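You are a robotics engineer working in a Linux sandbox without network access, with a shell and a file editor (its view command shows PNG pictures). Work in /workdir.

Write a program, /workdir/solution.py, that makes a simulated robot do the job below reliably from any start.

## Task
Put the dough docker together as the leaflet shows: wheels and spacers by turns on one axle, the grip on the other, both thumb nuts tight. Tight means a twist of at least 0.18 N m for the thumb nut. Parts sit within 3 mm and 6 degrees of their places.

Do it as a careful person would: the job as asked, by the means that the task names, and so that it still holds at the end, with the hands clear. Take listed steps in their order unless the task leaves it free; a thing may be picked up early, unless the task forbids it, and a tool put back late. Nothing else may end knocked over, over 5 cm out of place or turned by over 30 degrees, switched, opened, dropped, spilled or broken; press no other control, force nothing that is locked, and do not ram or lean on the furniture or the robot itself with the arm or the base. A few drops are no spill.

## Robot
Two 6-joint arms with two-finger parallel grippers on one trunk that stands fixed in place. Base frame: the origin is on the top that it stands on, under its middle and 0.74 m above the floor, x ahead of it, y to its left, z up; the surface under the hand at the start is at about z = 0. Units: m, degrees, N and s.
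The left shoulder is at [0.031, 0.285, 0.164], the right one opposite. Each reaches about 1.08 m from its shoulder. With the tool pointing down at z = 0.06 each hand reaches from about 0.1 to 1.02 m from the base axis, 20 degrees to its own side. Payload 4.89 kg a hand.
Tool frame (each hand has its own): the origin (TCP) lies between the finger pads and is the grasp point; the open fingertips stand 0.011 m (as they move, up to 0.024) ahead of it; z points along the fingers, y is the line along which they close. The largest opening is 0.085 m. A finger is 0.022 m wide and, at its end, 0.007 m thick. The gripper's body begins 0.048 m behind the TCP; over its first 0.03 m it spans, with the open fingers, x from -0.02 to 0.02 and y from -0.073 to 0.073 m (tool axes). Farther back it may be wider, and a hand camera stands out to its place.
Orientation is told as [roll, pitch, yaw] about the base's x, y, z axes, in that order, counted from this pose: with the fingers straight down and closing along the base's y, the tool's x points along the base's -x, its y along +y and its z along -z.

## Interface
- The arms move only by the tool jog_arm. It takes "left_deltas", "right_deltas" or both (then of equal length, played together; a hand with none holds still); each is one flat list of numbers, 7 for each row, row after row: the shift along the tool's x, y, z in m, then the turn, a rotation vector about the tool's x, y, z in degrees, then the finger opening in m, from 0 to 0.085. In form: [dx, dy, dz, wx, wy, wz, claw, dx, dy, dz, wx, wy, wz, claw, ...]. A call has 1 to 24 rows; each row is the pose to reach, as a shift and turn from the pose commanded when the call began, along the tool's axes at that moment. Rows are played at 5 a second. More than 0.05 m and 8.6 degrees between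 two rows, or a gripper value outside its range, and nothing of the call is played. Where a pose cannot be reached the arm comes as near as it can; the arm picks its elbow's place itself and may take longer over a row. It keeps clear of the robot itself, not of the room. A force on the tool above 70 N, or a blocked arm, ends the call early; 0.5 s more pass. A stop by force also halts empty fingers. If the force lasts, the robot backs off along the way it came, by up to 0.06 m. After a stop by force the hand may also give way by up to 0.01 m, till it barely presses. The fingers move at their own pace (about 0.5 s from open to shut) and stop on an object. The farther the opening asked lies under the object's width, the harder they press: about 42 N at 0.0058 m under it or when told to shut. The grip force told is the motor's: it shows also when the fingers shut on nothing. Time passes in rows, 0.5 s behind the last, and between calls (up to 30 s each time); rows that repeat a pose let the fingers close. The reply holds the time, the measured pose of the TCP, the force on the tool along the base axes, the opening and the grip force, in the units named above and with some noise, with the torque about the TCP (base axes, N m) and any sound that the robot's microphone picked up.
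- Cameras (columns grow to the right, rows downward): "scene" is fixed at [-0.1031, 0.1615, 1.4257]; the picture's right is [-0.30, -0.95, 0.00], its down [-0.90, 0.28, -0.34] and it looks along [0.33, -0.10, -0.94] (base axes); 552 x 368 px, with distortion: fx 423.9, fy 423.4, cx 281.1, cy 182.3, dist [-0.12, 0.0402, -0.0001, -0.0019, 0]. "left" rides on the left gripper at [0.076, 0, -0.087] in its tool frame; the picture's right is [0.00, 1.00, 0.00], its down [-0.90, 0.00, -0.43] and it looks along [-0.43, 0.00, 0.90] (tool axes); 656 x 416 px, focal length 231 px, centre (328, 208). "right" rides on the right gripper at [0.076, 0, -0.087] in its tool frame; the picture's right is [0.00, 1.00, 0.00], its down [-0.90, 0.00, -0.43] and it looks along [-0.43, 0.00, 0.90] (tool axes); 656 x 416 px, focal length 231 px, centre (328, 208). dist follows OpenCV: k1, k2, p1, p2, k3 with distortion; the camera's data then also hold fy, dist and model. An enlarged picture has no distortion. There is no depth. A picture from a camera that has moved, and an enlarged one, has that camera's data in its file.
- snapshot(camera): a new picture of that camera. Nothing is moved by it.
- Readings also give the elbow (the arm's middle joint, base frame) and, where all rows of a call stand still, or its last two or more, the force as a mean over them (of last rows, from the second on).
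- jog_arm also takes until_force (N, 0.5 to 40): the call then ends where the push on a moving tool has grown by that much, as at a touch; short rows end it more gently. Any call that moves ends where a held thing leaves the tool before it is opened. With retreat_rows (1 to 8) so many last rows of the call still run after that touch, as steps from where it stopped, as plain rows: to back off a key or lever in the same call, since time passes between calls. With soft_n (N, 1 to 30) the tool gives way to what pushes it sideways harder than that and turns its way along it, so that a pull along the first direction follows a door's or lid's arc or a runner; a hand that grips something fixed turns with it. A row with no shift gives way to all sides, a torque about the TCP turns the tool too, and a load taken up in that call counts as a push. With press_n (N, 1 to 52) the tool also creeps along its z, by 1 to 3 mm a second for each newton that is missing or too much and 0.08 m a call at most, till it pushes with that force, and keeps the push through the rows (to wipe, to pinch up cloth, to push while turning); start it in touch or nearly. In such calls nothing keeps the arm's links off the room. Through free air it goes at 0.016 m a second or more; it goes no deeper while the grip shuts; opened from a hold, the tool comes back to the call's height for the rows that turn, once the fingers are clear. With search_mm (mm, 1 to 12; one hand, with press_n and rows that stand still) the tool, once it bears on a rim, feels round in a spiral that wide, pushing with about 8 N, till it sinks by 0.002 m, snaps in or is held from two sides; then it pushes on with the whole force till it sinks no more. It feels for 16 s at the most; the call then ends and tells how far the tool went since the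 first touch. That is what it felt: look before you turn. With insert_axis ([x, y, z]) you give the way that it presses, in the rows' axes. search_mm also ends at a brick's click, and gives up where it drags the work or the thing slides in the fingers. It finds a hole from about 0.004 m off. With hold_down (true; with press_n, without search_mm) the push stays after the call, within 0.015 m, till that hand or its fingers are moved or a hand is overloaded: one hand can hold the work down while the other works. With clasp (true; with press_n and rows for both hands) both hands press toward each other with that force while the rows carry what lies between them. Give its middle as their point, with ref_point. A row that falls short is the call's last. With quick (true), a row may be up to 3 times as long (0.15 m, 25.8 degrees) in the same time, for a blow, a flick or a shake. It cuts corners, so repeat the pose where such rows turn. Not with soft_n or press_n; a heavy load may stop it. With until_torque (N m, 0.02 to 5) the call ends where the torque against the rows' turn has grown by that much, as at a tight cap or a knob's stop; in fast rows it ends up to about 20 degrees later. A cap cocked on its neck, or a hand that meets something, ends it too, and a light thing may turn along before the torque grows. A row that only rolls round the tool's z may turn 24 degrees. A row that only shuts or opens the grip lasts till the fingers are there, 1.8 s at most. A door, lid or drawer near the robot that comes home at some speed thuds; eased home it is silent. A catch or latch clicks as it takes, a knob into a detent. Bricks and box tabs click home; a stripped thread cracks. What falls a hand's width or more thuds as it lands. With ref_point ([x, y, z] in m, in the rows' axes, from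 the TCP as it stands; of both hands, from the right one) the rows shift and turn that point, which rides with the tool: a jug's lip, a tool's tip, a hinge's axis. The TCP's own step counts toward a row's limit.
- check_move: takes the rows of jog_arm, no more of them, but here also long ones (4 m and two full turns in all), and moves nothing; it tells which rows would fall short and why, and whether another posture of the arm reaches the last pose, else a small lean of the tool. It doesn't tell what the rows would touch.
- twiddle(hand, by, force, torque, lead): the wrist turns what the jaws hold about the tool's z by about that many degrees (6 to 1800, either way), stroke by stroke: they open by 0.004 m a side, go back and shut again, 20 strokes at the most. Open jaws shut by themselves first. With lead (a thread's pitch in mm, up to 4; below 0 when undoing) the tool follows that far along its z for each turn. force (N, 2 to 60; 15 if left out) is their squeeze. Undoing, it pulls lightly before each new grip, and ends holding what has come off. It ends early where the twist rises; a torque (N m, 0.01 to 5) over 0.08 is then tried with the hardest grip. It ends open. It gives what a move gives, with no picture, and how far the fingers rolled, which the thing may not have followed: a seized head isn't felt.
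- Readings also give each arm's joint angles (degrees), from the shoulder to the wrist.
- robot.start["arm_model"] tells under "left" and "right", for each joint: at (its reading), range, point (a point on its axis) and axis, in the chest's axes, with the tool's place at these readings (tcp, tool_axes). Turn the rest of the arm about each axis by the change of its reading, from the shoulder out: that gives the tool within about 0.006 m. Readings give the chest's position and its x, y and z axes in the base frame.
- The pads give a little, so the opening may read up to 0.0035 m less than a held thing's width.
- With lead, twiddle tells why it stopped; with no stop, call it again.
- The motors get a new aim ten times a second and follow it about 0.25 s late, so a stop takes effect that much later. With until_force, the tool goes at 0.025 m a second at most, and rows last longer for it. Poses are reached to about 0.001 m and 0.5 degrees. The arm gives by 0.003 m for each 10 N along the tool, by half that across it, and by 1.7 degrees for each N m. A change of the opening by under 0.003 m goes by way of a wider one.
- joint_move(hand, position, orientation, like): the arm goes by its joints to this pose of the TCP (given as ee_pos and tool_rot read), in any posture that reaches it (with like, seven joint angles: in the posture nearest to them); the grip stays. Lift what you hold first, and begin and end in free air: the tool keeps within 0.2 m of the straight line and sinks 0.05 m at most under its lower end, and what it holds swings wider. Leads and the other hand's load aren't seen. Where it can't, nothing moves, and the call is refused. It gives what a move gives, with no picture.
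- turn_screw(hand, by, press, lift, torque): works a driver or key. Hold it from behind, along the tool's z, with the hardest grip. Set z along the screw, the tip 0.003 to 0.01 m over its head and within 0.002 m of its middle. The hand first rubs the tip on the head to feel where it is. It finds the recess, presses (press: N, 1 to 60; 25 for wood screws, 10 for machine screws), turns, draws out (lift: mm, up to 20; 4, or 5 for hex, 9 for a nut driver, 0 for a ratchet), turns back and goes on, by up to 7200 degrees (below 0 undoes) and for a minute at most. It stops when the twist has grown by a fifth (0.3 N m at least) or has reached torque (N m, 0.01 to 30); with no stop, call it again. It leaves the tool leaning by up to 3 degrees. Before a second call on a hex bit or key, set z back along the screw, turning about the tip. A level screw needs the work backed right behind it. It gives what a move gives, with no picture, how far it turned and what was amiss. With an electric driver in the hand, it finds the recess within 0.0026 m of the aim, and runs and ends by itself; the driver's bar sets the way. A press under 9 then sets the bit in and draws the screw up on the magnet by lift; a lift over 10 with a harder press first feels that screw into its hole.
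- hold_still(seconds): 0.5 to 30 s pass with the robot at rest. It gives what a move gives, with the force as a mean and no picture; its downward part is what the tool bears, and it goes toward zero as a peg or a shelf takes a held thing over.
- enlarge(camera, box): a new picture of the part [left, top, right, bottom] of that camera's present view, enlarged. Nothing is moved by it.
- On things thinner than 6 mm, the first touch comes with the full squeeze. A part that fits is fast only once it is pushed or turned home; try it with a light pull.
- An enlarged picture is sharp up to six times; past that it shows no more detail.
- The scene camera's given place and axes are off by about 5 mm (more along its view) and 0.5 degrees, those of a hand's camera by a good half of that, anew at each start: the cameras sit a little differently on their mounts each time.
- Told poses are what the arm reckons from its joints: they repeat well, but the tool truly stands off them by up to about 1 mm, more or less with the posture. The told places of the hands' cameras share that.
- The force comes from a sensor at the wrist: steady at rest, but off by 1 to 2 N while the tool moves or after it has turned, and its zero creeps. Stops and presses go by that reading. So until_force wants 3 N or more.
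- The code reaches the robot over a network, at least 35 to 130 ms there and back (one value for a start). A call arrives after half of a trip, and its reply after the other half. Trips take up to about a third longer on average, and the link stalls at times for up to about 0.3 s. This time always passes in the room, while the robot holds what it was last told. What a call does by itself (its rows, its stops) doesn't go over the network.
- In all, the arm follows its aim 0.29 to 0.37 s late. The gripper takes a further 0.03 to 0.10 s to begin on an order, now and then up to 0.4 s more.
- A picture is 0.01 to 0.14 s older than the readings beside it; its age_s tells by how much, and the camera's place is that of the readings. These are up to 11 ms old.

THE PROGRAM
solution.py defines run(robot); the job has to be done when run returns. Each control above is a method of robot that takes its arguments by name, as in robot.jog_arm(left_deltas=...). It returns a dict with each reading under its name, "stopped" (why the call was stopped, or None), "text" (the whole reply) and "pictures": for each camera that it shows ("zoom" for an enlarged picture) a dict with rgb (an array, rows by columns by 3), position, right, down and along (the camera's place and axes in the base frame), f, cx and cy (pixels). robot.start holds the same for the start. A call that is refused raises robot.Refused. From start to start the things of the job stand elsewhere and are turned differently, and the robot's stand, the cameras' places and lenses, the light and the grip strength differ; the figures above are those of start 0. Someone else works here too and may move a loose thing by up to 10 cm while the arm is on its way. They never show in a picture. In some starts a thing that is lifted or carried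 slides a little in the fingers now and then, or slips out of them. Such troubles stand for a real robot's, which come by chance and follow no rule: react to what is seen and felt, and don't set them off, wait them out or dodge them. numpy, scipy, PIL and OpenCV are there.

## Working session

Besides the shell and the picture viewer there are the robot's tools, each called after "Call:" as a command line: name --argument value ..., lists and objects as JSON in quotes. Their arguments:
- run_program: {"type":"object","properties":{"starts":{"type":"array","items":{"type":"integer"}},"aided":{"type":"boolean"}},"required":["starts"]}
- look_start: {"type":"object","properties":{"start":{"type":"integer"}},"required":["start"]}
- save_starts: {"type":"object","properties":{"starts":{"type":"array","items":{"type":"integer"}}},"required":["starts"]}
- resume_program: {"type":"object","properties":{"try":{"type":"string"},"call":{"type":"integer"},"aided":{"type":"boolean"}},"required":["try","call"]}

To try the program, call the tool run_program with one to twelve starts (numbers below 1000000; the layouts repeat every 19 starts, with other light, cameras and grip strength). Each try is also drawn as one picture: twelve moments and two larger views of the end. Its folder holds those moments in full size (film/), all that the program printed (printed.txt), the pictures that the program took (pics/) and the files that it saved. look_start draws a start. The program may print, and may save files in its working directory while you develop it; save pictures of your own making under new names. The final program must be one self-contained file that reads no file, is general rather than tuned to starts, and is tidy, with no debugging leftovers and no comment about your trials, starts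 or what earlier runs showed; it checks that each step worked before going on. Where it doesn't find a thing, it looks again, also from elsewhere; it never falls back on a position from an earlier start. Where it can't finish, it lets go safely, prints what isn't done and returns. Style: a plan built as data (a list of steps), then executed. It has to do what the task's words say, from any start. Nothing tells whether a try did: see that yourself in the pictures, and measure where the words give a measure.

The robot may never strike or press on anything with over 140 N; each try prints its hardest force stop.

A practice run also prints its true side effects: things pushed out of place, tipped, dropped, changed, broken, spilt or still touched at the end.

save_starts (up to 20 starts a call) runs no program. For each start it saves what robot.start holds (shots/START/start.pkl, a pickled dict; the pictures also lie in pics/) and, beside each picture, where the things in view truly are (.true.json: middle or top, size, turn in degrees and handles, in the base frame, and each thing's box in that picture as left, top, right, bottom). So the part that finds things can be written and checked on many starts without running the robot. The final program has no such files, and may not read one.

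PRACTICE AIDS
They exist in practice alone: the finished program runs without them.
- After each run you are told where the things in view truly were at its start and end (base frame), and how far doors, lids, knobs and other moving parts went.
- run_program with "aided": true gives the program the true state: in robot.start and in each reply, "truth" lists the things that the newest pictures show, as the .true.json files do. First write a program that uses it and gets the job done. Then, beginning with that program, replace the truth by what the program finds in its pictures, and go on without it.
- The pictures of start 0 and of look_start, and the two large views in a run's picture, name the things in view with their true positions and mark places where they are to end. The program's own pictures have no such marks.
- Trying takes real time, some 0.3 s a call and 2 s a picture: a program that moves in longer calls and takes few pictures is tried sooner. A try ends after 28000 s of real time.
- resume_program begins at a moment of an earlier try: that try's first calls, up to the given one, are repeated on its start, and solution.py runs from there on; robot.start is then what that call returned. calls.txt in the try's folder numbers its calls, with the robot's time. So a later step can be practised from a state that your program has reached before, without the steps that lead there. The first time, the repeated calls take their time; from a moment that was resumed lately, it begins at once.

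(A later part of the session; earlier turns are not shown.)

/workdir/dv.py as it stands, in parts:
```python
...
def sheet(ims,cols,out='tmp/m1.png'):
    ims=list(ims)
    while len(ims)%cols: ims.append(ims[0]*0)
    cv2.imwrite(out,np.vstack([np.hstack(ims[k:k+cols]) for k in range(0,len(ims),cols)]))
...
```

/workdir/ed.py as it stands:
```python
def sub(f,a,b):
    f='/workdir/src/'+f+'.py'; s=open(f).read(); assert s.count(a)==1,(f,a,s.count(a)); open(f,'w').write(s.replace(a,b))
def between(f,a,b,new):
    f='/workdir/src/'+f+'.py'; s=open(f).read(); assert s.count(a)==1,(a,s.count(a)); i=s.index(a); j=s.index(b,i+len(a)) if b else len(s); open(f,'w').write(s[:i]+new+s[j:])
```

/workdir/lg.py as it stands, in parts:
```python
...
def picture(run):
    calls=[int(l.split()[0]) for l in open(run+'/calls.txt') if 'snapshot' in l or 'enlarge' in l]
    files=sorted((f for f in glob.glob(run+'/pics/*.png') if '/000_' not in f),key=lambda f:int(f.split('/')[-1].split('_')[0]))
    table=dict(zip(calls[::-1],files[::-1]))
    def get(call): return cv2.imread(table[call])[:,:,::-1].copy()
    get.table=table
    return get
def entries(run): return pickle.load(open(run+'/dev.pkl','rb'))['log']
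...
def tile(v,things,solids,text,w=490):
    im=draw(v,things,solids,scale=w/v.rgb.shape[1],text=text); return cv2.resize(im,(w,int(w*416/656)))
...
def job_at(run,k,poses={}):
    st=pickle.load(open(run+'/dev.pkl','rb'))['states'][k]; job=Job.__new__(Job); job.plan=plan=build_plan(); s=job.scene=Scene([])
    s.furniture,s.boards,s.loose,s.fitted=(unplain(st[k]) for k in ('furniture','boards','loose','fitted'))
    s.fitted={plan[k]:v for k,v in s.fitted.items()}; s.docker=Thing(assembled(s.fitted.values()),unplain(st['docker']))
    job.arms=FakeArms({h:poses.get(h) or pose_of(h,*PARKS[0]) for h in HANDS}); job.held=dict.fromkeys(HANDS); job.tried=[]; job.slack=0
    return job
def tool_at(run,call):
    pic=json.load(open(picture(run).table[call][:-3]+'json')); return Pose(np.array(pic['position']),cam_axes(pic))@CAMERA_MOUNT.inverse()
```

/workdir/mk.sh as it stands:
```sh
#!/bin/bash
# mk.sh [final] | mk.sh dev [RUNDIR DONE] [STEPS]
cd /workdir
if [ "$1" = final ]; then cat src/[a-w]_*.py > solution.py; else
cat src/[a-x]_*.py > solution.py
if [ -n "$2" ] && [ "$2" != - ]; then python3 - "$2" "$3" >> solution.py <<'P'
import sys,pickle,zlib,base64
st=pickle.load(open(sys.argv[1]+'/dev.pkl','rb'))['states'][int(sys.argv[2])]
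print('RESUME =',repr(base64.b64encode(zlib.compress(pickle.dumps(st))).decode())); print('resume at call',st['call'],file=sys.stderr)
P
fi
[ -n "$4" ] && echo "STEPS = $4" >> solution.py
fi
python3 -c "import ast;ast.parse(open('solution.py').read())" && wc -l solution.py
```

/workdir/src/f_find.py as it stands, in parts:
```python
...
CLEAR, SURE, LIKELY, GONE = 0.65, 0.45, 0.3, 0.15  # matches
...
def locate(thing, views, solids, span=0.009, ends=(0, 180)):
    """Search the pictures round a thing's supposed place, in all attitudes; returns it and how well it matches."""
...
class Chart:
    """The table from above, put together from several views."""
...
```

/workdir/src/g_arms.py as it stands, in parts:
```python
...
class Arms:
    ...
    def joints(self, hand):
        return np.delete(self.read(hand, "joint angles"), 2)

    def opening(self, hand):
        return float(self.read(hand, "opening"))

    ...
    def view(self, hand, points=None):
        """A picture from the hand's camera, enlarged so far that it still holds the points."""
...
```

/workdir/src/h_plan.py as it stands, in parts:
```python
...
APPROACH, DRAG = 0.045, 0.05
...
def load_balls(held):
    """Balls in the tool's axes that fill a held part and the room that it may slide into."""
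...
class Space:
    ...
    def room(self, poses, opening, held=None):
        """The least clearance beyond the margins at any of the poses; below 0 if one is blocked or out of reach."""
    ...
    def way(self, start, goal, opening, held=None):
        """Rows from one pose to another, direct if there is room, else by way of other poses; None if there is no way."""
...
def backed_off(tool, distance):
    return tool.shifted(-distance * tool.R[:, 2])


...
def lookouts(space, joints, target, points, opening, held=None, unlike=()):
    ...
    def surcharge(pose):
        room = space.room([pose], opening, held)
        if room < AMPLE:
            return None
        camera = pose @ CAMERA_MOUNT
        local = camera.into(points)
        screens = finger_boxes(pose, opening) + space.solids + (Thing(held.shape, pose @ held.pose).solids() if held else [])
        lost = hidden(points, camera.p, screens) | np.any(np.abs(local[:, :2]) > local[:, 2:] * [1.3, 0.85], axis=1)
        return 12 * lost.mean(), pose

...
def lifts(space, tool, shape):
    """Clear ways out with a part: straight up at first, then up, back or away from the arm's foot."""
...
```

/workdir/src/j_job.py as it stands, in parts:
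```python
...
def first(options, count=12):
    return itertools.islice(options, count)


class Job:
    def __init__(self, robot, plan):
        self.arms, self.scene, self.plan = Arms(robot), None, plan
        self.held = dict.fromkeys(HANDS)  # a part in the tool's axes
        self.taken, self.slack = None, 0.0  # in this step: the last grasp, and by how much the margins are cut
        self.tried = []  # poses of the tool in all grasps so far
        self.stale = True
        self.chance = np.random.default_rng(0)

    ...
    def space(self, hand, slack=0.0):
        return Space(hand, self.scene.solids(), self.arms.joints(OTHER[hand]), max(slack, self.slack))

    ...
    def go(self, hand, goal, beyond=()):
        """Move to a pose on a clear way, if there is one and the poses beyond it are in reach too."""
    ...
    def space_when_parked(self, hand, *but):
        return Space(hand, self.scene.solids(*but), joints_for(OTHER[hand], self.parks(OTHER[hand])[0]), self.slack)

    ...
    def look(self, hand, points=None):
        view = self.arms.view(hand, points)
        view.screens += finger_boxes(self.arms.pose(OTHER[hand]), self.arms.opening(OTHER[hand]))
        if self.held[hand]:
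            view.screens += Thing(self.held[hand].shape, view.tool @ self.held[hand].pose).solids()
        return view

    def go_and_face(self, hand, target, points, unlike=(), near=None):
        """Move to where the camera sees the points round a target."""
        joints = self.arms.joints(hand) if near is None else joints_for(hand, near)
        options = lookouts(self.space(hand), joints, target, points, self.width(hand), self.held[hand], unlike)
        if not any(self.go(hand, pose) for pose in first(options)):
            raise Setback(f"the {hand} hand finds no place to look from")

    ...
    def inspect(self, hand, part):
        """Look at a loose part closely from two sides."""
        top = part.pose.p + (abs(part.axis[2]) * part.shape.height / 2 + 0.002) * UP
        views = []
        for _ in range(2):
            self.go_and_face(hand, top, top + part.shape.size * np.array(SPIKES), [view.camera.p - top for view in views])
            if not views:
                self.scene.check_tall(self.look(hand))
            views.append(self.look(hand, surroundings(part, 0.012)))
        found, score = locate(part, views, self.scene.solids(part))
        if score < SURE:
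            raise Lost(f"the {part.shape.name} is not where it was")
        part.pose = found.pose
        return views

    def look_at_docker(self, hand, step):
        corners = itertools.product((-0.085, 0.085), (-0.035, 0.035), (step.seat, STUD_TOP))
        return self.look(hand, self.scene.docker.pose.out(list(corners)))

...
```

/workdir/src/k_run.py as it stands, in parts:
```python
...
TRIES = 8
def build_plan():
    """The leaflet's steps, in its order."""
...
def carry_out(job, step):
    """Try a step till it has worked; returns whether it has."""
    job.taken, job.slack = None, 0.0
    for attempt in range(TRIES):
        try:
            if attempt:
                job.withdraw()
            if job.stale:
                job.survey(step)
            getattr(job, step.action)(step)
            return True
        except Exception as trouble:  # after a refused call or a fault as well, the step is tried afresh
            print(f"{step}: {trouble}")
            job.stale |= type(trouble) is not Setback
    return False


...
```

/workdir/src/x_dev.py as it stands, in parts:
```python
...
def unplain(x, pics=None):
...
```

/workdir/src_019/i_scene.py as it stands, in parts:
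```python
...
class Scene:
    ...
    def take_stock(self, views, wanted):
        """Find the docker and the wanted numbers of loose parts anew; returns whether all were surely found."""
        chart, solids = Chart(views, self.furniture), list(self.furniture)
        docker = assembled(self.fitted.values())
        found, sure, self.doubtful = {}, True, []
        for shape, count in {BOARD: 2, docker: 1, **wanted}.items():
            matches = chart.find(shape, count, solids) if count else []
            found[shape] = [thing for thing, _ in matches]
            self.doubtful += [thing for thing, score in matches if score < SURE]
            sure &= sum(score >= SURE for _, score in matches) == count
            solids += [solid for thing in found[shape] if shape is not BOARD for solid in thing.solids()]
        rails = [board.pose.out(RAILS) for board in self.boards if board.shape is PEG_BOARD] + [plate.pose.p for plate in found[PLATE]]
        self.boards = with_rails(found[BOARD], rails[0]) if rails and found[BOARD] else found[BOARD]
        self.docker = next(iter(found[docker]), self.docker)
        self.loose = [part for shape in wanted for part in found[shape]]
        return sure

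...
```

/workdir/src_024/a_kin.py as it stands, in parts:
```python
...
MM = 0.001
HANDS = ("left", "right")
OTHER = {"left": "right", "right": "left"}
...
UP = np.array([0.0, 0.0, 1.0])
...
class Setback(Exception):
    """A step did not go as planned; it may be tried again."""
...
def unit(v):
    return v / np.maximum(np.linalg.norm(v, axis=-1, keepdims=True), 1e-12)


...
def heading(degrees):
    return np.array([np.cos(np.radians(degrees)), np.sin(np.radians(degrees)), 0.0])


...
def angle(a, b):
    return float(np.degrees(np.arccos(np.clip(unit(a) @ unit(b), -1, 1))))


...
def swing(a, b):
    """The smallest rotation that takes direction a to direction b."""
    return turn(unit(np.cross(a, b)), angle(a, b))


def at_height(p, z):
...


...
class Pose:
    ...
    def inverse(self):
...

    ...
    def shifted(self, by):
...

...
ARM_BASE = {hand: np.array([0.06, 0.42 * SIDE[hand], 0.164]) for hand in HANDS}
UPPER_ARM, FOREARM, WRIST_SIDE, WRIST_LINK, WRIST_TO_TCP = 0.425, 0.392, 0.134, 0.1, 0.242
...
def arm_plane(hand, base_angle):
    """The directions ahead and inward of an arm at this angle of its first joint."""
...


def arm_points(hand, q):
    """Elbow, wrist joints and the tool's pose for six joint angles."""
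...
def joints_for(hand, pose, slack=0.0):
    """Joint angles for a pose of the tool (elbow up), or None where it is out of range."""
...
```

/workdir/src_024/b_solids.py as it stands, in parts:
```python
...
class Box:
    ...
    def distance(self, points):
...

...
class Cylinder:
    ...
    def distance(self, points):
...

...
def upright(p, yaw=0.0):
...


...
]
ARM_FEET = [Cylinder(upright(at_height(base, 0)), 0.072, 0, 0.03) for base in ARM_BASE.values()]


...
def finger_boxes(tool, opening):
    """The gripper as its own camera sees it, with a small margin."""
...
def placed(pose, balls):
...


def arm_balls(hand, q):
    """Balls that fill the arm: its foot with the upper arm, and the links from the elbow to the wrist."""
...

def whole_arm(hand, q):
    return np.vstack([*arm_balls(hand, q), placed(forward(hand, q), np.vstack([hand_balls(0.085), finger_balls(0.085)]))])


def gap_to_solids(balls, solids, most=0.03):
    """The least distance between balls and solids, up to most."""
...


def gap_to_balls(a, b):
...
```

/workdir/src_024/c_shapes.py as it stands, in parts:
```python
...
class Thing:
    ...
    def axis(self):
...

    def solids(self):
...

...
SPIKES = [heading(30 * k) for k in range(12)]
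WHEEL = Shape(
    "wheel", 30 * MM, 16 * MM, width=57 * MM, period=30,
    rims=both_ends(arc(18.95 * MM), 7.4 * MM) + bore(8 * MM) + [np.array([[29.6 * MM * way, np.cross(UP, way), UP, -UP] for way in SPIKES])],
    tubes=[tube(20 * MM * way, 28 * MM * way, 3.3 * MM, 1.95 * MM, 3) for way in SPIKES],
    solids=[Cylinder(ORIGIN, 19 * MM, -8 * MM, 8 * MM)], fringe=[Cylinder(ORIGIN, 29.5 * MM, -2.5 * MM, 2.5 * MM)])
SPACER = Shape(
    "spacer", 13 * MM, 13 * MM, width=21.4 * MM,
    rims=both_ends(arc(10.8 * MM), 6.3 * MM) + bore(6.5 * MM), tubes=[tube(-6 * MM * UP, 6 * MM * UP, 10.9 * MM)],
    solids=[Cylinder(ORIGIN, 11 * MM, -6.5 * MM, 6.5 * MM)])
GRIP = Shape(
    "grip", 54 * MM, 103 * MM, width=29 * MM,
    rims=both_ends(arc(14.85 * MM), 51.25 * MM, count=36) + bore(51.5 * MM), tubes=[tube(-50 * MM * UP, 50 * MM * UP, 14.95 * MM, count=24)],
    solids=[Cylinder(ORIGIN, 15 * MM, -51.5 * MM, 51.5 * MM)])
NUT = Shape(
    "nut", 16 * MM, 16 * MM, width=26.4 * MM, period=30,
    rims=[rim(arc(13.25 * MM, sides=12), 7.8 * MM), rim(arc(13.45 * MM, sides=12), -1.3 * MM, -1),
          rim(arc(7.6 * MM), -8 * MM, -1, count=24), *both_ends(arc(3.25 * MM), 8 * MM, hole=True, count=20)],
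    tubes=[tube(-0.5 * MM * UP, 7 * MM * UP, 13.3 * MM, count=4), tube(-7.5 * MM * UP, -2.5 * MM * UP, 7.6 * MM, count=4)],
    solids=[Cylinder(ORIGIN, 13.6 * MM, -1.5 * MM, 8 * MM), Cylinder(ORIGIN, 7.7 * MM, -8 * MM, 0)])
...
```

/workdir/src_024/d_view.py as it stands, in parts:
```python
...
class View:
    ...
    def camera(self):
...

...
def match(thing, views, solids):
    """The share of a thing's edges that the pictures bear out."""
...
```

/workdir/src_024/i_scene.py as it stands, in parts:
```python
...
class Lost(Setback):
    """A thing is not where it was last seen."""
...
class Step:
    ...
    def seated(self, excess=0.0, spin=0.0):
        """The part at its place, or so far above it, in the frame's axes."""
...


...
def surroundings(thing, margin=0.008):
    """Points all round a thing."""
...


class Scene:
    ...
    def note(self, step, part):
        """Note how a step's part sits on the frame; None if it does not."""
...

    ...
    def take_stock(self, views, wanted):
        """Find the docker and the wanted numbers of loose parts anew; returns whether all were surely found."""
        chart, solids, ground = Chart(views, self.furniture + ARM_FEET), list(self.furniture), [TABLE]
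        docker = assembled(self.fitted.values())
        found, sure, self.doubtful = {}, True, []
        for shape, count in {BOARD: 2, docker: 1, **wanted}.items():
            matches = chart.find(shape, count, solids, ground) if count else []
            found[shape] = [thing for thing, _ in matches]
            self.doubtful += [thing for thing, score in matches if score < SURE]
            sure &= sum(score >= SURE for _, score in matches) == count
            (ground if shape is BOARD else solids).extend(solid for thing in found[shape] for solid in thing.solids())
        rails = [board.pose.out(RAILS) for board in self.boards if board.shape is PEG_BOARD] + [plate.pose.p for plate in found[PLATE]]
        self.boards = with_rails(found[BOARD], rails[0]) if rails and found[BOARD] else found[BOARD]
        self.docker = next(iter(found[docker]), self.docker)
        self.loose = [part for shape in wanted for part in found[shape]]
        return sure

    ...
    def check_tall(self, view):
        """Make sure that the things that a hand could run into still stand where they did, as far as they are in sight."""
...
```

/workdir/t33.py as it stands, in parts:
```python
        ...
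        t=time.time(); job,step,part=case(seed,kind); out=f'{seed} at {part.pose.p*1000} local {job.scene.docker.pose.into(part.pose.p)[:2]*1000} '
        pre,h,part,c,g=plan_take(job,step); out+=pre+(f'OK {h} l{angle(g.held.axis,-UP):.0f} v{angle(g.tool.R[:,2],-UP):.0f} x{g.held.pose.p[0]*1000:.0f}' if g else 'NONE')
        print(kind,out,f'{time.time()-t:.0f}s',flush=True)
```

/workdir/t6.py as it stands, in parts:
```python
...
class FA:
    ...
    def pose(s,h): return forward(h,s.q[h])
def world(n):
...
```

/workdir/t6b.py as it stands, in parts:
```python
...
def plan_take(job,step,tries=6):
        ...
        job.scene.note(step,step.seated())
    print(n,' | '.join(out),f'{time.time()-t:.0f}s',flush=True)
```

View /workdir/tmp/m1.png

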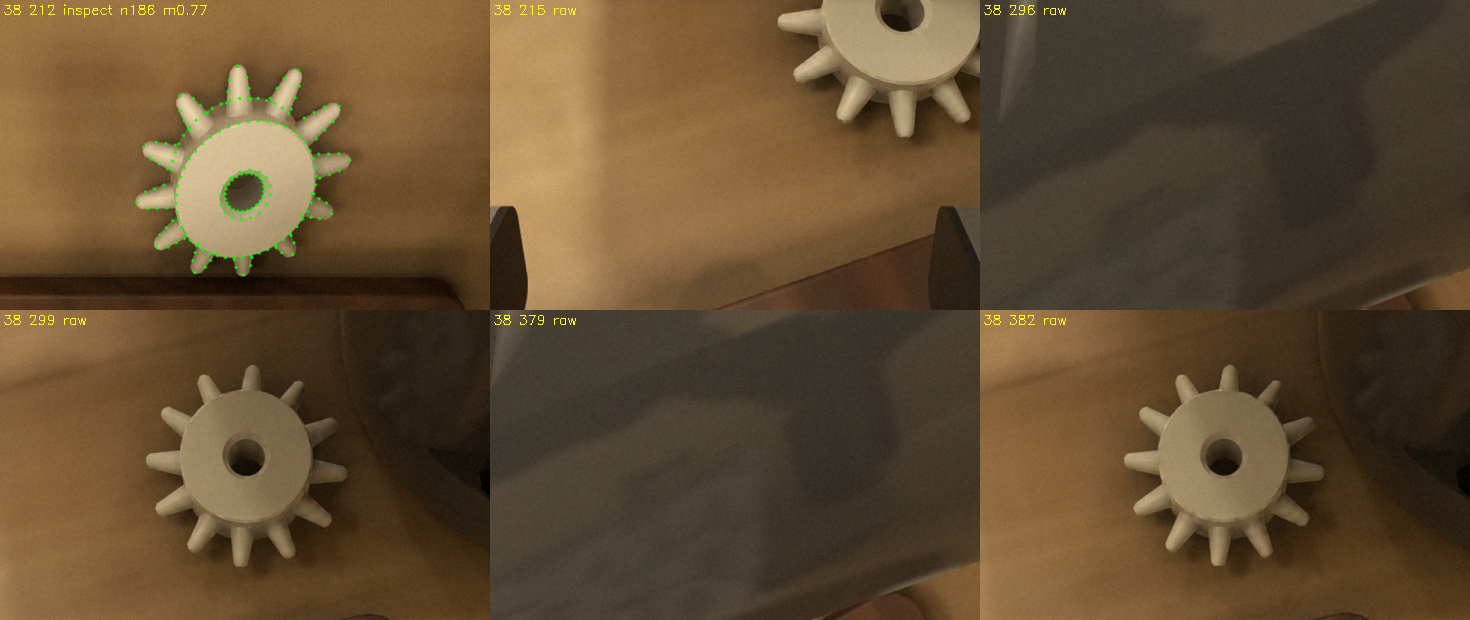

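```bash
cd /workdir && sed -n 1,60p src/b_solids.py; cat t6.py | head -40; cat > t34.py <<'E'
from t6b import *
# offline: parts near the arm's foot
kind=sys.argv[1]; shape,z={'wh':(WHEEL,.008),'sp':(SPACER,.0065),'nu':(NUT,.008),'gr':(GRIP,.0515)}[kind]
side=1 if shape is WHEEL else -1
for r,b in eval(sys.argv[2]):
    job=Job.__new__(Job); job.arms=FA(); job.scene=sc=world(5 if side>0 else 3); job.tried=[]; job.slack=0; job.held=dict.fromkeys(HANDS); t=time.time()
    plan=build_plan(); step=[s for s in plan if s.part is shape][-1]
    for s in plan[:plan.index(step)]: sc.note(s,s.seated())
    p=(np.array([.06,.42,0])+r*MM*heading(b))*[1,side,1]
    sc.loose=[q for q in sc.loose if q.shape is not shape and q.shape not in (WHEEL,SPACER)]
    g=.012 if min(s.distance((p+.013*UP)[None])[0] for s in sc.solids())<.002 else 0
    part=Thing(shape,upright(p+(g+z)*UP,12)); sc.loose.append(part); out=f'r{r} b{b} {part.pose.p*1000} '
    pre,h,part,c,g=plan_take(job,step); out+=pre+(f'OK {h} l{angle(g.held.axis,-UP):.0f} v{angle(g.tool.R[:,2],-UP):.0f}' if g else 'NONE')
    print(kind,out,f'{time.time()-t:.0f}s',flush=True)
E
(timeout 500 python3 t34.py wh "[(r,b) for r in (113,135,160) for b in (-130,-100,-80,-50,-20,10,40)]" > tmp/o1.txt 2>&1 &) ; timeout 500 python3 t34.py sp "[(r,b) for r in (95,115,140) for b in (-130,-100,-80,-50,-20,10,40)]" > tmp/o2.txt 2>&1; sleep 20; cat tmp/o1.txt tmp/o2.txt | cut -c1-200
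```

```text
# ---------------------------------------------------------------- solids, for clearance and for what hides what

SKIN = 0.0007  # a solid hides nothing that lies less deep in it than this


def slab(start, step, low, high):
    """The stretch of the rays start + t * step, 0 < t < 1, that lies between two bounds."""
    step = np.where(np.abs(step) < 1e-9, 1e-9, step)
    a, b = (low - start) / step, (high - start) / step
    return np.maximum(np.minimum(a, b), 0), np.minimum(np.maximum(a, b), 1)


def outside(excess):
    """Signed distance from the amounts by which a point exceeds a solid's bounds."""
    return np.linalg.norm(np.maximum(excess, 0), axis=-1) + np.minimum(excess.max(axis=-1), 0)


@dataclass
class Box:
    pose: Pose
    low: tuple
    high: tuple

    @cached_property
    def ball(self):
        return self.pose.out(np.add(self.low, self.high) / 2), np.linalg.norm(np.subtract(self.high, self.low)) / 2

    def distance(self, points):
        local = self.pose.into(points)
        return outside(np.maximum(self.low - local, local - self.high))

    def hides(self, points, eye):
        start = self.pose.into(points)
        enter, leave = slab(start, self.pose.into(eye) - start, np.add(self.low, SKIN), np.subtract(self.high, SKIN))
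        return enter.max(axis=-1) < leave.min(axis=-1)


@dataclass
class Cylinder:
    pose: Pose
    radius: float
    low: float
    high: float

    @cached_property
    def ball(self):
        return self.pose.out((self.low + self.high) / 2 * UP), np.hypot(self.radius, (self.high - self.low) / 2)

    def distance(self, points):
        local = self.pose.into(points)
        along = np.maximum(self.low - local[..., 2], local[..., 2] - self.high)
        return outside(np.stack([np.hypot(local[..., 0], local[..., 1]) - self.radius, along], axis=-1))

    def hides(self, points, eye):
        start = self.pose.into(points)
        step = self.pose.into(eye) - start
        enter, leave = slab(start[..., 2], step[..., 2], self.low + SKIN, self.high - SKIN)
        start, step = start[..., :2], step[..., :2]
from dv import *
# offline: choose / grasps / settings on surveyed layouts
class FA:
    def __init__(s): s.q={h:joints_for(h,pose_of(h,*PARKS[0])) for h in HANDS}; s.claw={h:WIDE for h in HANDS}
    def joints(s,h): return s.q[h]
    def pose(s,h): return forward(h,s.q[h])
def world(n):
    T=truth_of(n)['things']; sc=Scene(leaflet_solids(T)); W=from_truth(T)
    for t in W:
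        if t.tilt>5 and t.tilt<170:
            if t.shape is GRIP: t.pose=Pose(t.pose.p,turn(UP,90)@t.pose.R@turn([0,1,0],90))
            elif t.shape is WHEEL:
                b=min([w for w in W if w.shape is BOARD],key=lambda w:np.linalg.norm(w.pose.p-t.pose.p)); l=b.pose.into(t.pose.p)[:2]/[.1,.125]; k=np.argmax(abs(l)); out=b.pose.R[:,k]*np.sign(l[k])
                t.pose=Pose(t.pose.p,turn(np.cross(UP,out),t.tilt)@t.pose.R)
            else: t.pose=Pose(t.pose.p+.0005*UP,turn(UP,90 if t.tilt>80 else 154 if t.shape is SPACER else 0)@t.pose.R@turn([0,1,0],t.tilt))
    sc.docker=[t for t in W if t.shape is FRAME][0]; sc.loose=[t for t in W if not t.shape.stands]
    sc.boards=with_rails([t for t in W if t.shape is BOARD],[t for t in W if t.shape is PLATE][0].pose.p)
    return sc
if __name__=='__main__':
  for n in eval(sys.argv[1]):
    job=Job.__new__(Job); job.arms=FA(); job.scene=world(n); job.tried=[]; job.slack=0; job.held=dict.fromkeys(HANDS); out=[]; t=time.time()
    for step in build_plan():
        if not any(t.shape is step.part for t in job.scene.loose): continue
        h,part=job.choose(step); g=next(job.grasps_for(h,part,step),None); pre=''
        if not g:
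            spots=free_spots(job.scene.solids(part),part.shape)
            g0=next(job.grasps(h,part,lambda *g: layings(*g,spots)),None)
            if g0:
                _,tool=next(layings(job.space_when_parked(h,part),job.arms.joints(h),g0,spots)); pre=f'RELAY{h[0]} {part.pose.p[:2]*1000} v{angle(g0.tool.R[:,2],-UP):.0f} '
                part.pose=(tool@g0.held.pose).shifted(-.002*UP); h,part=job.choose(step); g=next(job.grasps_for(h,part,step),None)
        job.scene.loose.remove(part)
        if g:
            sp=job.space_when_parked(h); c2,(pl,low)=next(settings(sp,job.arms.joints(h),g.held,job.scene.place(step),step.seat)); l,v=angle(g.held.axis,-UP),angle(g.tool.R[:,2],-UP)
            out.append(pre+f"{part.shape.name[:2]}{h[0].upper()}"+(f" l{l:.0f} v{v:.0f} d{(low-step.seat)*1000:.0f} x{g.held.pose.p[0]*1000:.0f}" if l+v>1 else '')+(' narrow' if g.opening<HOLDS[part.shape].opening else ''))
        else: out.append(pre+f'{part.shape.name} NONE {part.pose.p*1000}')
        job.scene.note(step,step.seated())
        if 0: out.append('roll '+'/'.join(str(np.subtract(*longest_roll(job.space_when_parked(hh),at_height(job.scene.place(step).p,.143),.036))) for hh in HANDS))
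    print(n,' | '.join(out),f'{time.time()-t:.0f}s',flush=True)
wh r113 b-130 [-12.63 333.44   8.  ] OK left l45 v45 0s
wh r113 b-100 [ 40.38 308.72   8.  ] OK left l45 v45 0s
wh r113 b-80 [ 79.62 308.72   8.  ] OK left l45 v45 0s
wh r113 b-50 [132.63 333.44   8.  ] OK left l45 v45 0s
wh r113 b-20 [166.19 381.35   8.  ] OK left l45 v45 0s
wh r113 b10 [171.28 439.62   8.  ] OK left l45 v45 0s
wh r113 b40 [146.56 492.63   8.  ] OK left l45 v45 0s
wh r135 b-130 [-26.78 316.58   8.  ] OK left l45 v45 0s
wh r135 b-100 [ 36.56 287.05   8.  ] OK left l45 v45 0s
wh r135 b-80 [ 83.44 287.05   8.  ] OK left l45 v45 0s
wh r135 b-50 [146.78 316.58   8.  ] OK left l45 v45 1s
wh r135 b-20 [186.86 373.83   8.  ] OK left l45 v45 1s
wh r135 b10 [192.95 443.44   8.  ] OK left l45 v45 1s
wh r135 b40 [163.42 506.78   8.  ] OK left l45 v45 1s
wh r160 b-130 [-42.85 297.43   8.  ] OK left l30 v30 1s
wh r160 b-100 [ 32.22 262.43   8.  ] OK left l30 v30 1s
wh r160 b-80 [ 87.78 262.43   8.  ] OK left l30 v30 0s
wh r160 b-50 [162.85 297.43   8.  ] OK left l30 v30 1s
wh r160 b-20 [210.35 365.28   8.  ] OK left l30 v30 1s
wh r160 b10 [217.57 447.78   8.  ] OK left l30 v30 1s
wh r160 b40 [182.57 522.85   8.  ] OK left l30 v30 1s
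sp r95 b-130 [  -1.06 -347.23    6.5 ] OK right l45 v45 1s
sp r95 b-100 [  43.5  -326.44    6.5 ] OK right l45 v45 1s
sp r95 b-80 [  76.5  -326.44    6.5 ] OK right l45 v45 1s
sp r95 b-50 [ 121.06 -347.23    6.5 ] OK right l45 v45 1s
sp r95 b-20 [ 149.27 -387.51    6.5 ] OK right l45 v45 1s
sp r95 b10 [ 153.56 -436.5     6.5 ] OK right l45 v45 0s
sp r95 b40 [ 132.77 -481.06    6.5 ] OK right l45 v45 0s
sp r115 b-130 [ -13.92 -331.9     6.5 ] OK right l45 v45 1s
sp r115 b-100 [  40.03 -306.75    6.5 ] OK right l45 v45 1s
sp r115 b-80 [  79.97 -306.75    6.5 ] OK right l45 v45 1s
sp r115 b-50 [ 133.92 -331.9     6.5 ] OK right l45 v45 1s
sp r115 b-20 [ 168.06 -380.67    6.5 ] OK right l45 v45 1s
sp r115 b10 [ 173.25 -439.97    6.5 ] OK right l45 v45 1s
sp r115 b40 [ 148.1  -493.92    6.5 ] OK right l45 v45 1s
sp r140 b-130 [ -29.99 -312.75    6.5 ] OK right l30 v30 1s
sp r140 b-100 [  35.69 -282.13    6.5 ] OK right l30 v30 1s
sp r140 b-80 [  84.31 -282.13    6.5 ] OK right l30 v30 1s
sp r140 b-50 [ 149.99 -312.75    6.5 ] OK right l30 v30 1s
sp r140 b-20 [ 191.56 -372.12    6.5 ] OK right l30 v30 1s
sp r140 b10 [ 197.87 -444.31    6.5 ] OK right l30 v30 1s
sp r140 b40 [ 167.25 -509.99    6.5 ] OK right l30 v30 1s
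```

```bash
cd /workdir && python3 - <<'E'
from ed import *
sub('b_solids','''ARM_FEET = [Cylinder(upright(at_height(base, 0)), 0.072, 0, 0.03) for base in ARM_BASE.values()]
''','')
sub('b_solids','''def whole_arm(hand, q):''','''def arm_screens(hand, q):
    """The foot, the shoulder and the upper arm, which may stand between a camera and the table."""
    base, inward, elbow = ARM_BASE[hand], arm_plane(hand, q[0])[1], arm_points(hand, q)[0]
    return [Cylinder(upright(at_height(base, 0)), 0.072, 0, 0.23), Cylinder(Pose(base, swing(UP, inward)), 0.07, 0, 0.215),
            Cylinder(Pose(base + 0.138 * inward, swing(UP, unit(elbow - base))), 0.054, 0, UPPER_ARM)]


def whole_arm(hand, q):''')
sub('i_scene','Chart(views, self.furniture + ARM_FEET)','Chart(views, self.furniture)')
sub('h_plan','''        screens = finger_boxes(pose, opening) + space.solids + (Thing(held.shape, pose @ held.pose).solids() if held else [])
''','''        screens = finger_boxes(pose, opening) + arm_screens(space.hand, joints_for(space.hand, pose)) + space.solids
        screens += Thing(held.shape, pose @ held.pose).solids() if held else []
''')
sub('j_job','''        view.screens += finger_boxes(self.arms.pose(OTHER[hand]), self.arms.opening(OTHER[hand]))
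''','''        view.screens += finger_boxes(self.arms.pose(OTHER[hand]), self.arms.opening(OTHER[hand]))
        view.screens += [screen for side in HANDS for screen in arm_screens(side, self.arms.joints(side))]
''')
between('j_job','''        """Look at a loose part closely from two sides."""''','''    def look_at_docker''','''        """Look at a loose part closely from two sides; if that leaves doubt, a third picture replaces the worse one."""
        top = part.pose.p + (abs(part.axis[2]) * part.shape.height / 2 + 0.002) * UP
        solids, views, sides = self.scene.solids(part), [], []
        while len(sides) < 3:
            self.go_and_face(hand, top, top + part.shape.size * np.array(SPIKES), sides)
            if not sides:
                self.scene.check_tall(self.look(hand))
            views.append(self.look(hand, surroundings(part, 0.012)))
            sides.append(views[-1].camera.p - top)
            if len(views) == 2:
                found, score = locate(part, views, solids)
                if score > SURE:
                    part.pose = found.pose
                    return views
                views.remove(min(views, key=lambda view: match(found, [view], solids)))
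        raise Lost(f"the {part.shape.name} is not where it was")

''')
sub('j_job','''        """Move to where the camera sees the points round a target."""''','''        """Move to where the camera sees the points round a target; each attempt at a step prefers other places."""''')
sub('j_job','''        if not any(self.go(hand, pose) for pose in first(options)):
            raise Setback(f"the {hand} hand finds no place to look from")''','''        passed = list(first(options, 2 * self.attempt))
        if not any(self.go(hand, pose) for pose in itertools.chain(first(options), passed)):
            raise Setback(f"the {hand} hand finds no place to look from")''')
sub('j_job','''        self.taken, self.slack = None, 0.0  # in this step: the last grasp, and by how much the margins are cut
''','''        self.attempt, self.taken, self.slack = 0, None, 0.0  # in this step: the try, the last grasp, and the cut in the margins
''')
sub('k_run','''    for attempt in range(TRIES):
        try:
            if attempt:''','''    for job.attempt in range(TRIES):
        try:
            if job.attempt:''')
E
sed -n 1,58p src/a_kin.py | grep -n "def swing" -A5; cat src/e_calibrate.py; grep -h "SEARCH\|felt something\|CHECK\|SOUND" runs/029_*/log.txt | cut -c1-250; grep -c "WRUNG False" runs/029_*/log.txt; grep -h "WRUNG True" runs/029_*/log.txt
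```

```text
53:def swing(a, b):
54-    """The smallest rotation that takes direction a to direction b."""
55-    return turn(unit(np.cross(a, b)), angle(a, b))
56-
57-
58-def at_height(p, z):


# ---------------------------------------------------------------- where a camera truly sits on its hand

def crossing(first, first_pixels, second, second_pixels):
    """By how much matching rays of two views miss each other (in pixels), and where they pass."""
    a, b, between = first.rays(first_pixels), second.rays(second_pixels), second.camera.p - first.camera.p
    across = np.cross(a, b)
    sine = np.maximum(np.linalg.norm(across, axis=1), 1e-6)
    distance = (np.cross(between, b) * across).sum(1) / sine ** 2
    miss = across @ between / sine * first.focus / np.maximum(distance, 1e-3)
    return np.where(sine > 0.08, miss, 1e3), first.camera.p + distance[:, None] * a


def matched_features(views):
    sift = cv2.SIFT_create(contrastThreshold=0.012, enable_precise_upscale=True)
    features, pairs = [], []
    for view in views:
        keys, marks = sift.detectAndCompute(cv2.cvtColor(view.rgb, cv2.COLOR_RGB2GRAY), None)
        pixels = np.array([key.pt for key in keys])
        free = view.sees(view.camera.p + 0.3 * view.rays(pixels))
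        features.append((view, pixels[free], marks[free]))
    for (first, a, a_marks), (second, b, b_marks) in itertools.combinations(features, 2):
        kept = [m for m, n in cv2.BFMatcher().knnMatch(a_marks, b_marks, k=2) if m.distance < 0.75 * n.distance]
        a, b = a[[m.queryIdx for m in kept]], b[[m.trainIdx for m in kept]]
        miss, points = crossing(first, a, second, b)
        sound = (np.abs(miss) < 6) & (points[:, 2] > -0.03) & (np.linalg.norm(points - first.camera.p, axis=1) < 0.7)
        pairs.append((first, a[sound], second, b[sound]))
    return pairs


def calibrate(views):
    """Set the views' mount so that their rays meet and the open fingers lie where they belong.

    Returns the mount, with the points in the room where the rays meet."""
    pairs = matched_features(views)

    def misses(change, mount, freedom):
        for view in views:
            view.mount = nudged(ORIGIN, change * freedom) @ mount
        return np.concatenate([crossing(*pair)[0] for pair in pairs] + [0.3 * change])

    def adjust(mount, shift):
        given = (mount, np.repeat([shift, 0.005], 3))
        misses(least_squares(misses, np.zeros(6), args=given, loss="cauchy", f_scale=0.4).x, *given)

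    adjust(CAMERA_MOUNT, 0.003)
    at_hand = [view.at_hand() for view in views]
    for view in at_hand:
        view.screens = []
    fingers = refine(Thing(OPEN_FINGERS, ORIGIN), at_hand, [], (0.005, 0.005, 0.005, 0.01, 0.01, 0.01))
    adjust(fingers.pose.inverse() @ views[0].mount, 0.0)
    return views[0].mount, np.vstack([points[np.abs(miss) < 0.7] for miss, points in (crossing(*pair) for pair in pairs)])
[222 338s] SOUND heard thud
runs/029_start134/log.txt:0
runs/029_start136/log.txt:0
runs/029_start138/log.txt:0
runs/029_start139/log.txt:0
runs/029_start143/log.txt:2
runs/029_start144/log.txt:0
runs/029_start145/log.txt:0
[463 720s] WRUNG True 0.37
[570 902s] WRUNG True 0.33
[526 811s] WRUNG True 0.34
[636 994s] WRUNG True 0.25
[512 810s] WRUNG True 0.32
[619 996s] WRUNG True 0.34
[516 739s] WRUNG True 0.34
[655 947s] WRUNG True 0.33
[467 732s] WRUNG True 0.40
[578 919s] WRUNG True 0.36
[396 585s] WRUNG True 0.34
[514 769s] WRUNG True 0.43
```

```bash
cd /workdir && python3 - <<'E'
from ed import *
sub('k_run','''    for job.attempt in range(TRIES):
        try:
            if job.attempt:''','''    for attempt in range(TRIES):
        job.attempt = attempt
        try:
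            if attempt:''')
E
sed -n 213,222p runs/029_start138/calls.txt; ./mk.sh dev runs/029_start138 6 1; echo "STALE = True" >> solution.py
```

```text
213 311.6 s check_move
214 314.8 s jog_arm
215 314.9 s enlarge
216 316.2 s hold_still
217 317.6 s jog_arm
218 319.3 s jog_arm
219 319.5 s check_move
220 322.0 s jog_arm
221 322.1 s snapshot
222 322.3 s check_move
2263 solution.pyresume at call 203
```

Call:
resume_program --try "029_start138" --call 220 --aided true

```text
start 138: the program ran to its end; ended at 473 s after 96 calls; force stops 0; side effects: none; picture: runs/030_start138/film.png
truly, at the start (base frame, m): docker frame middle [0.316, 0.039, 0.063], turned -66.0 degrees; spiked wheel middle [0.096, 0.259, 0.008], turned 12.0 degrees; spacer middle [0.165, 0.023, 0.007], turned 85.0 degrees; spiked wheel middle [0.18, 0.192, 0.02], turned -79.0 degrees; spacer middle [0.128, -0.091, 0.018], turned -3.0 degrees; spiked wheel middle [0.276, 0.327, 0.02], turned 62.0 degrees; spacer middle [0.093, -0.226, 0.007], turned -162.0 degrees; spiked wheel middle [0.321, 0.204, 0.02], turned -72.0 degrees; wooden grip middle [0.199, -0.255, 0.064], turned -11.0 degrees; side plate middle [0.333, -0.176, 0.027], turned -92.0 degrees; thumb nut middle [0.214, -0.057, 0.008], turned 26.0 degrees; thumb nut middle [0.202, -0.187, 0.02], turned -77.0 degrees; dough docker leaflet middle [0.497, 0.021, 0.133], turned -90.0 degrees; rack foot middle [0.545, 0.45, 0.013], turned -90.0 degrees; drying board middle [0.255, 0.24, 0.006], turned -90.0 degrees; drying board middle [0.248, -0.188, 0.019], turned -92.0 degrees
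truly, at the end (base frame, m): docker frame middle [0.317, 0.039, 0.063], turned -67.0 degrees; spiked wheel middle [0.298, 0.083, 0.1], turned 159.0 degrees; spacer middle [0.298, 0.084, 0.027], turned 78.0 degrees; spiked wheel middle [0.297, 0.083, 0.071], turned -142.0 degrees; spacer middle [0.298, 0.084, 0.056], turned -84.0 degrees; spiked wheel middle [0.297, 0.083, 0.042], turned 55.0 degrees; spacer middle [0.297, 0.083, 0.085], turned -173.0 degrees; spiked wheel middle [0.298, 0.083, 0.013], turned -96.0 degrees; wooden grip middle [0.199, -0.255, 0.064], turned -11.0 degrees; side plate middle [0.333, -0.176, 0.027], turned -92.0 degrees; thumb nut middle [0.214, -0.057, 0.008], turned 26.0 degrees; thumb nut middle [0.202, -0.187, 0.02], turned -77.0 degrees; drying board middle [0.255, 0.24, 0.006], turned -90.0 degrees; dough docker leaflet middle [0.497, 0.021, 0.133], turned -90.0 degrees; rack foot middle [0.545, 0.45, 0.013], turned -90.0 degrees; drying board middle [0.248, -0.188, 0.019], turned -92.0 degrees
269 slide on: wheel, wheel axle, 92 mm up: the left hand did not arrive: it fell short
299 end after 7 steps; sim 473 cpu 71 real 181 mem 343
```

```bash
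cd /workdir && cat runs/030_start138/log.txt | cut -c1-250
```

```text
[204 323s] >>> done, slide on: wheel, wheel axle, 5 mm up
[204 323s] >>> done, slide on: spacer, wheel axle, 21 mm up
[204 323s] >>> done, slide on: wheel, wheel axle, 34 mm up
[204 323s] >>> done, slide on: spacer, wheel axle, 50 mm up
[204 323s] >>> done, slide on: wheel, wheel axle, 63 mm up
[204 323s] >>> done, slide on: spacer, wheel axle, 79 mm up
[242 358s] stock True do(315,39,-0) gr(199,-255,65) si(333,-176,28) wh(79,308,9) nu(214,-57,8) nu(201,-187,20)
[251 396s] inspect left wheel [ 79.2 307.5   8.6] tilt 0 yaw 11.5 m 0.75 err [ 0.2 -0.5  0.6] ttilt 0
[252 396s] CHECK left hand would fall short: row 4, 5 (row 4: the arm would meet the robot's body; short by 0.02 m and 0.0 degrees; another posture of the arm reaches the last pose)
[260 408s] took left lean 45 from vertical 45 opening 58.8 grip 20.0
[263 412s] docker 1 [315.9  39.4   0.5] yaw -66.1 n 296 m 0.70 err [-0.1 -0.6  0. ] ttilt 0
[266 416s] in hand shift [-0.6  0.2  0.7] turn [-0.1 -0.7  1.2] m 0.07
[269 422s] >>> slide on: wheel, wheel axle, 92 mm up: the left hand did not arrive: it fell short
[274 430s] docker 1 [316.   39.6   0.6] yaw -66.1 n 296 m 0.68 err [-0.  -0.4  0.1] ttilt 0
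[277 433s] in hand shift [-0.4  0.8  4.7] turn [  3.3 -33.   -2.4] m 0.65
[282 444s] in hand shift [-2.  -0.8  0.8] turn [-3.1 -1.7  0.5] m 0.69
[286 451s] docker 1 [316.8  39.3   0.6] yaw -66.4 n 293 m 0.69 err [-0.2  0.3  0.1] ttilt 0
[289 457s] in hand shift [-0.1  0.   0.2] turn [-0.3  0.1 -0.2] m 0.71
[290 457s] docker 2 [316.8  39.3   0.4] yaw -66.3 n 152 m 0.33 err [-0.2  0.3 -0.1] ttilt 0
[294 466s] felt down to 91.2 short [0.4 0.3 0.1] F [-0.6  0.6  3.9] 
[299 473s] docker 1 [317.   39.9   0.5] yaw -66.5 n 110 m 0.73 err [-0.   0.9  0. ] ttilt 0
[299 473s] on axle [ 0.2 -0.3 -0.3] tilt 0.3 m 0.62
[299 473s] >>> done, slide on: wheel, wheel axle, 92 mm up
[299 473s] >>> end after 7 steps; sim 473 cpu 71 real 181 mem 343
```

```bash
cd /workdir && sed -n '269,300p' runs/030_start138/calls.txt | tr '\n' ';'; cat > t35.py <<'E'
from lg import *
run='runs/030_start138'; pics=picture(run); print(sorted(pics.table)[-16:]); off=17
L=entries(run); ims=[]
for e in L:
    if e['kind'] in ('hand',) or e['call'] in (251,263,274):
        o={k:(unplain(v,lambda c:pics(c+off)) if isinstance(v,tuple) else v) for k,v in e.items()}
        v=o['views'][-1]; ims.append(tile(v,[o['thing']],o['solids'],f"{e['call']} {e['kind']}"))
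        print(e['call'],[(t['centre'],t['tilt']) for t in e['truth'] if 'wheel' in t['name'] and t['centre'][2]>.11])
ims.insert(1,cv2.resize(pics(255+off)[:,:,::-1],(490,310)))
sheet(ims,3)
E
python3 t35.py
```

```text
269 397.6 s check_move;270 397.7 s check_move;271 399.7 s jog_arm;272 399.8 s enlarge;273 401.1 s jog_arm;274 403.1 s jog_arm;275 404.2 s jog_arm;276 406.1 s jog_arm;277 408.0 s jog_arm;278 409.2 s check_move;279 412.4 s jog_arm;280 412.4 s enlarge;281 413.2 s check_move;282 415.9 s jog_arm;283 416.0 s enlarge;284 416.5 s check_move;285 419.9 s jog_arm;286 421.6 s jog_arm;287 422.7 s hold_still;288 425.1 s jog_arm;289 426.1 s check_move;290 429.5 s jog_arm;291 429.6 s enlarge;292 430.4 s check_move;293 433.1 s jog_arm;294 433.2 s enlarge;295 434.2 s check_move;296 439.4 s jog_arm;297 439.4 s check_move;298 444.0 s jog_arm;299 444.1 s enlarge;300 444.4 s enlarge;[256, 259, 264, 265, 268, 272, 280, 283, 291, 294, 299, 300, 303, 306, 307, 316]
251 []
263 [([0.236, 0.022, 0.187], 87)]
266 [([0.299, 0.085, 0.14], 42)]
274 [([0.223, 0.04, 0.188], 92)]
277 [([0.3, 0.084, 0.14], 31)]
282 [([0.297, 0.083, 0.143], 2)]
289 [([0.297, 0.083, 0.145], 1)]
```

View /workdir/tmp/m1.png

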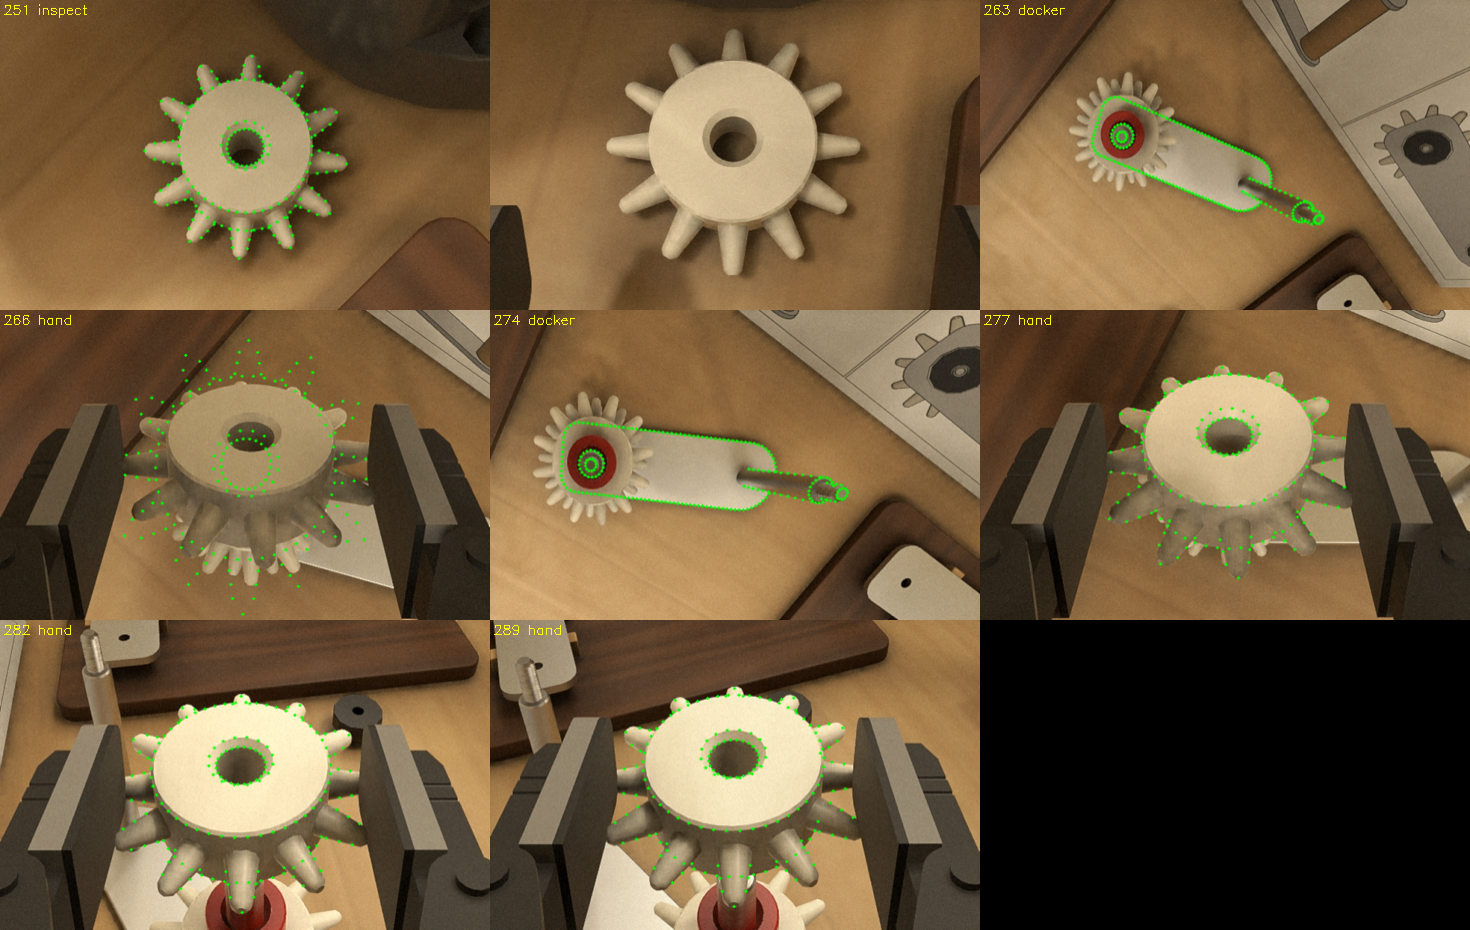

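```bash
cd /workdir && cat > t36.py <<'E'
from lg import *
run='runs/030_start138'
pre=tool_at(run,272); job=job_at('runs/029_start138',6,{'left':pre}); job.attempt=0
job.scene.loose=[t for t in job.scene.loose if t.shape is not WHEEL]; part=Thing(WHEEL,upright([.0792,.3075,.0086],11.5)); job.scene.loose.append(part)
tool=backed_off(pre,-APPROACH); print(tool.p,joints_for('left',tool))
held=Thing(WHEEL,tool.inverse()@part.pose); sp=job.space_when_parked('left',part)
lift=next(lifts(sp,tool,WHEEL)); print(np.array(lift)*1000)
for s in lift:
    P=tool.shifted(s); near,far=arm_balls('left',joints_for('left',P)); print(gap_to_balls(placed(P,load_balls(held)),near)*1000, sp.room([P],WHEEL.width)*1000, joints_for('left',P))
P=tool.shifted(lift[-1]); path=sp.way(P,tool_at(run,280),WHEEL.width,held)
for P in path:
    near,far=arm_balls('left',joints_for('left',P)); print(P.p*1000,gap_to_balls(placed(P,load_balls(held)),near)*1000, gap_to_solids(placed(P,load_balls(held)),sp.solids)*1000)
E
python3 t36.py
```

```text
[0.08 0.3  0.02] [ 51.56  -4.94 151.09 104.61 108.71 -19.77]
[[ 0.  0. 12.]
 [ 0.  0. 27.]
 [ 0.  0. 52.]
 [ 0.  0. 82.]]
16.109802156646786 11.1818153557019 [ 51.56  -7.63 150.22 101.05 108.71 -19.77]
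15.806475586513768 12.448295671874503 [ 51.56 -10.71 149.02  96.77 108.71 -19.77]
20.512206664774297 18.743091481477684 [ 51.56 -15.19 146.8   90.07 108.71 -19.77]
15.857630813712747 18.171266086699934 [ 51.56 -19.56 143.81  82.71 108.71 -19.77]
[ 94.4  275.63 109.92] 46.502017358680426 30.0
[108.7  247.93 115.11] 77.08190246310009 30.0
[123.7  220.05 121.63] 104.14823506500944 30.0
[139.33 192.12 129.54] 132.63956870681218 30.0
[155.51 164.25 138.89] 161.8135507268756 30.0
[172.14 136.57 149.71] 190.88834781292368 30.0
[189.13 109.2  162.03] 220.22501231229964 30.0
[206.38  82.27 175.86] 250.25248990978426 30.0
[223.78  55.9  191.2 ] 280.19202197199115 30.0
[241.23  30.19 208.01] 310.5723361841998 30.0
```

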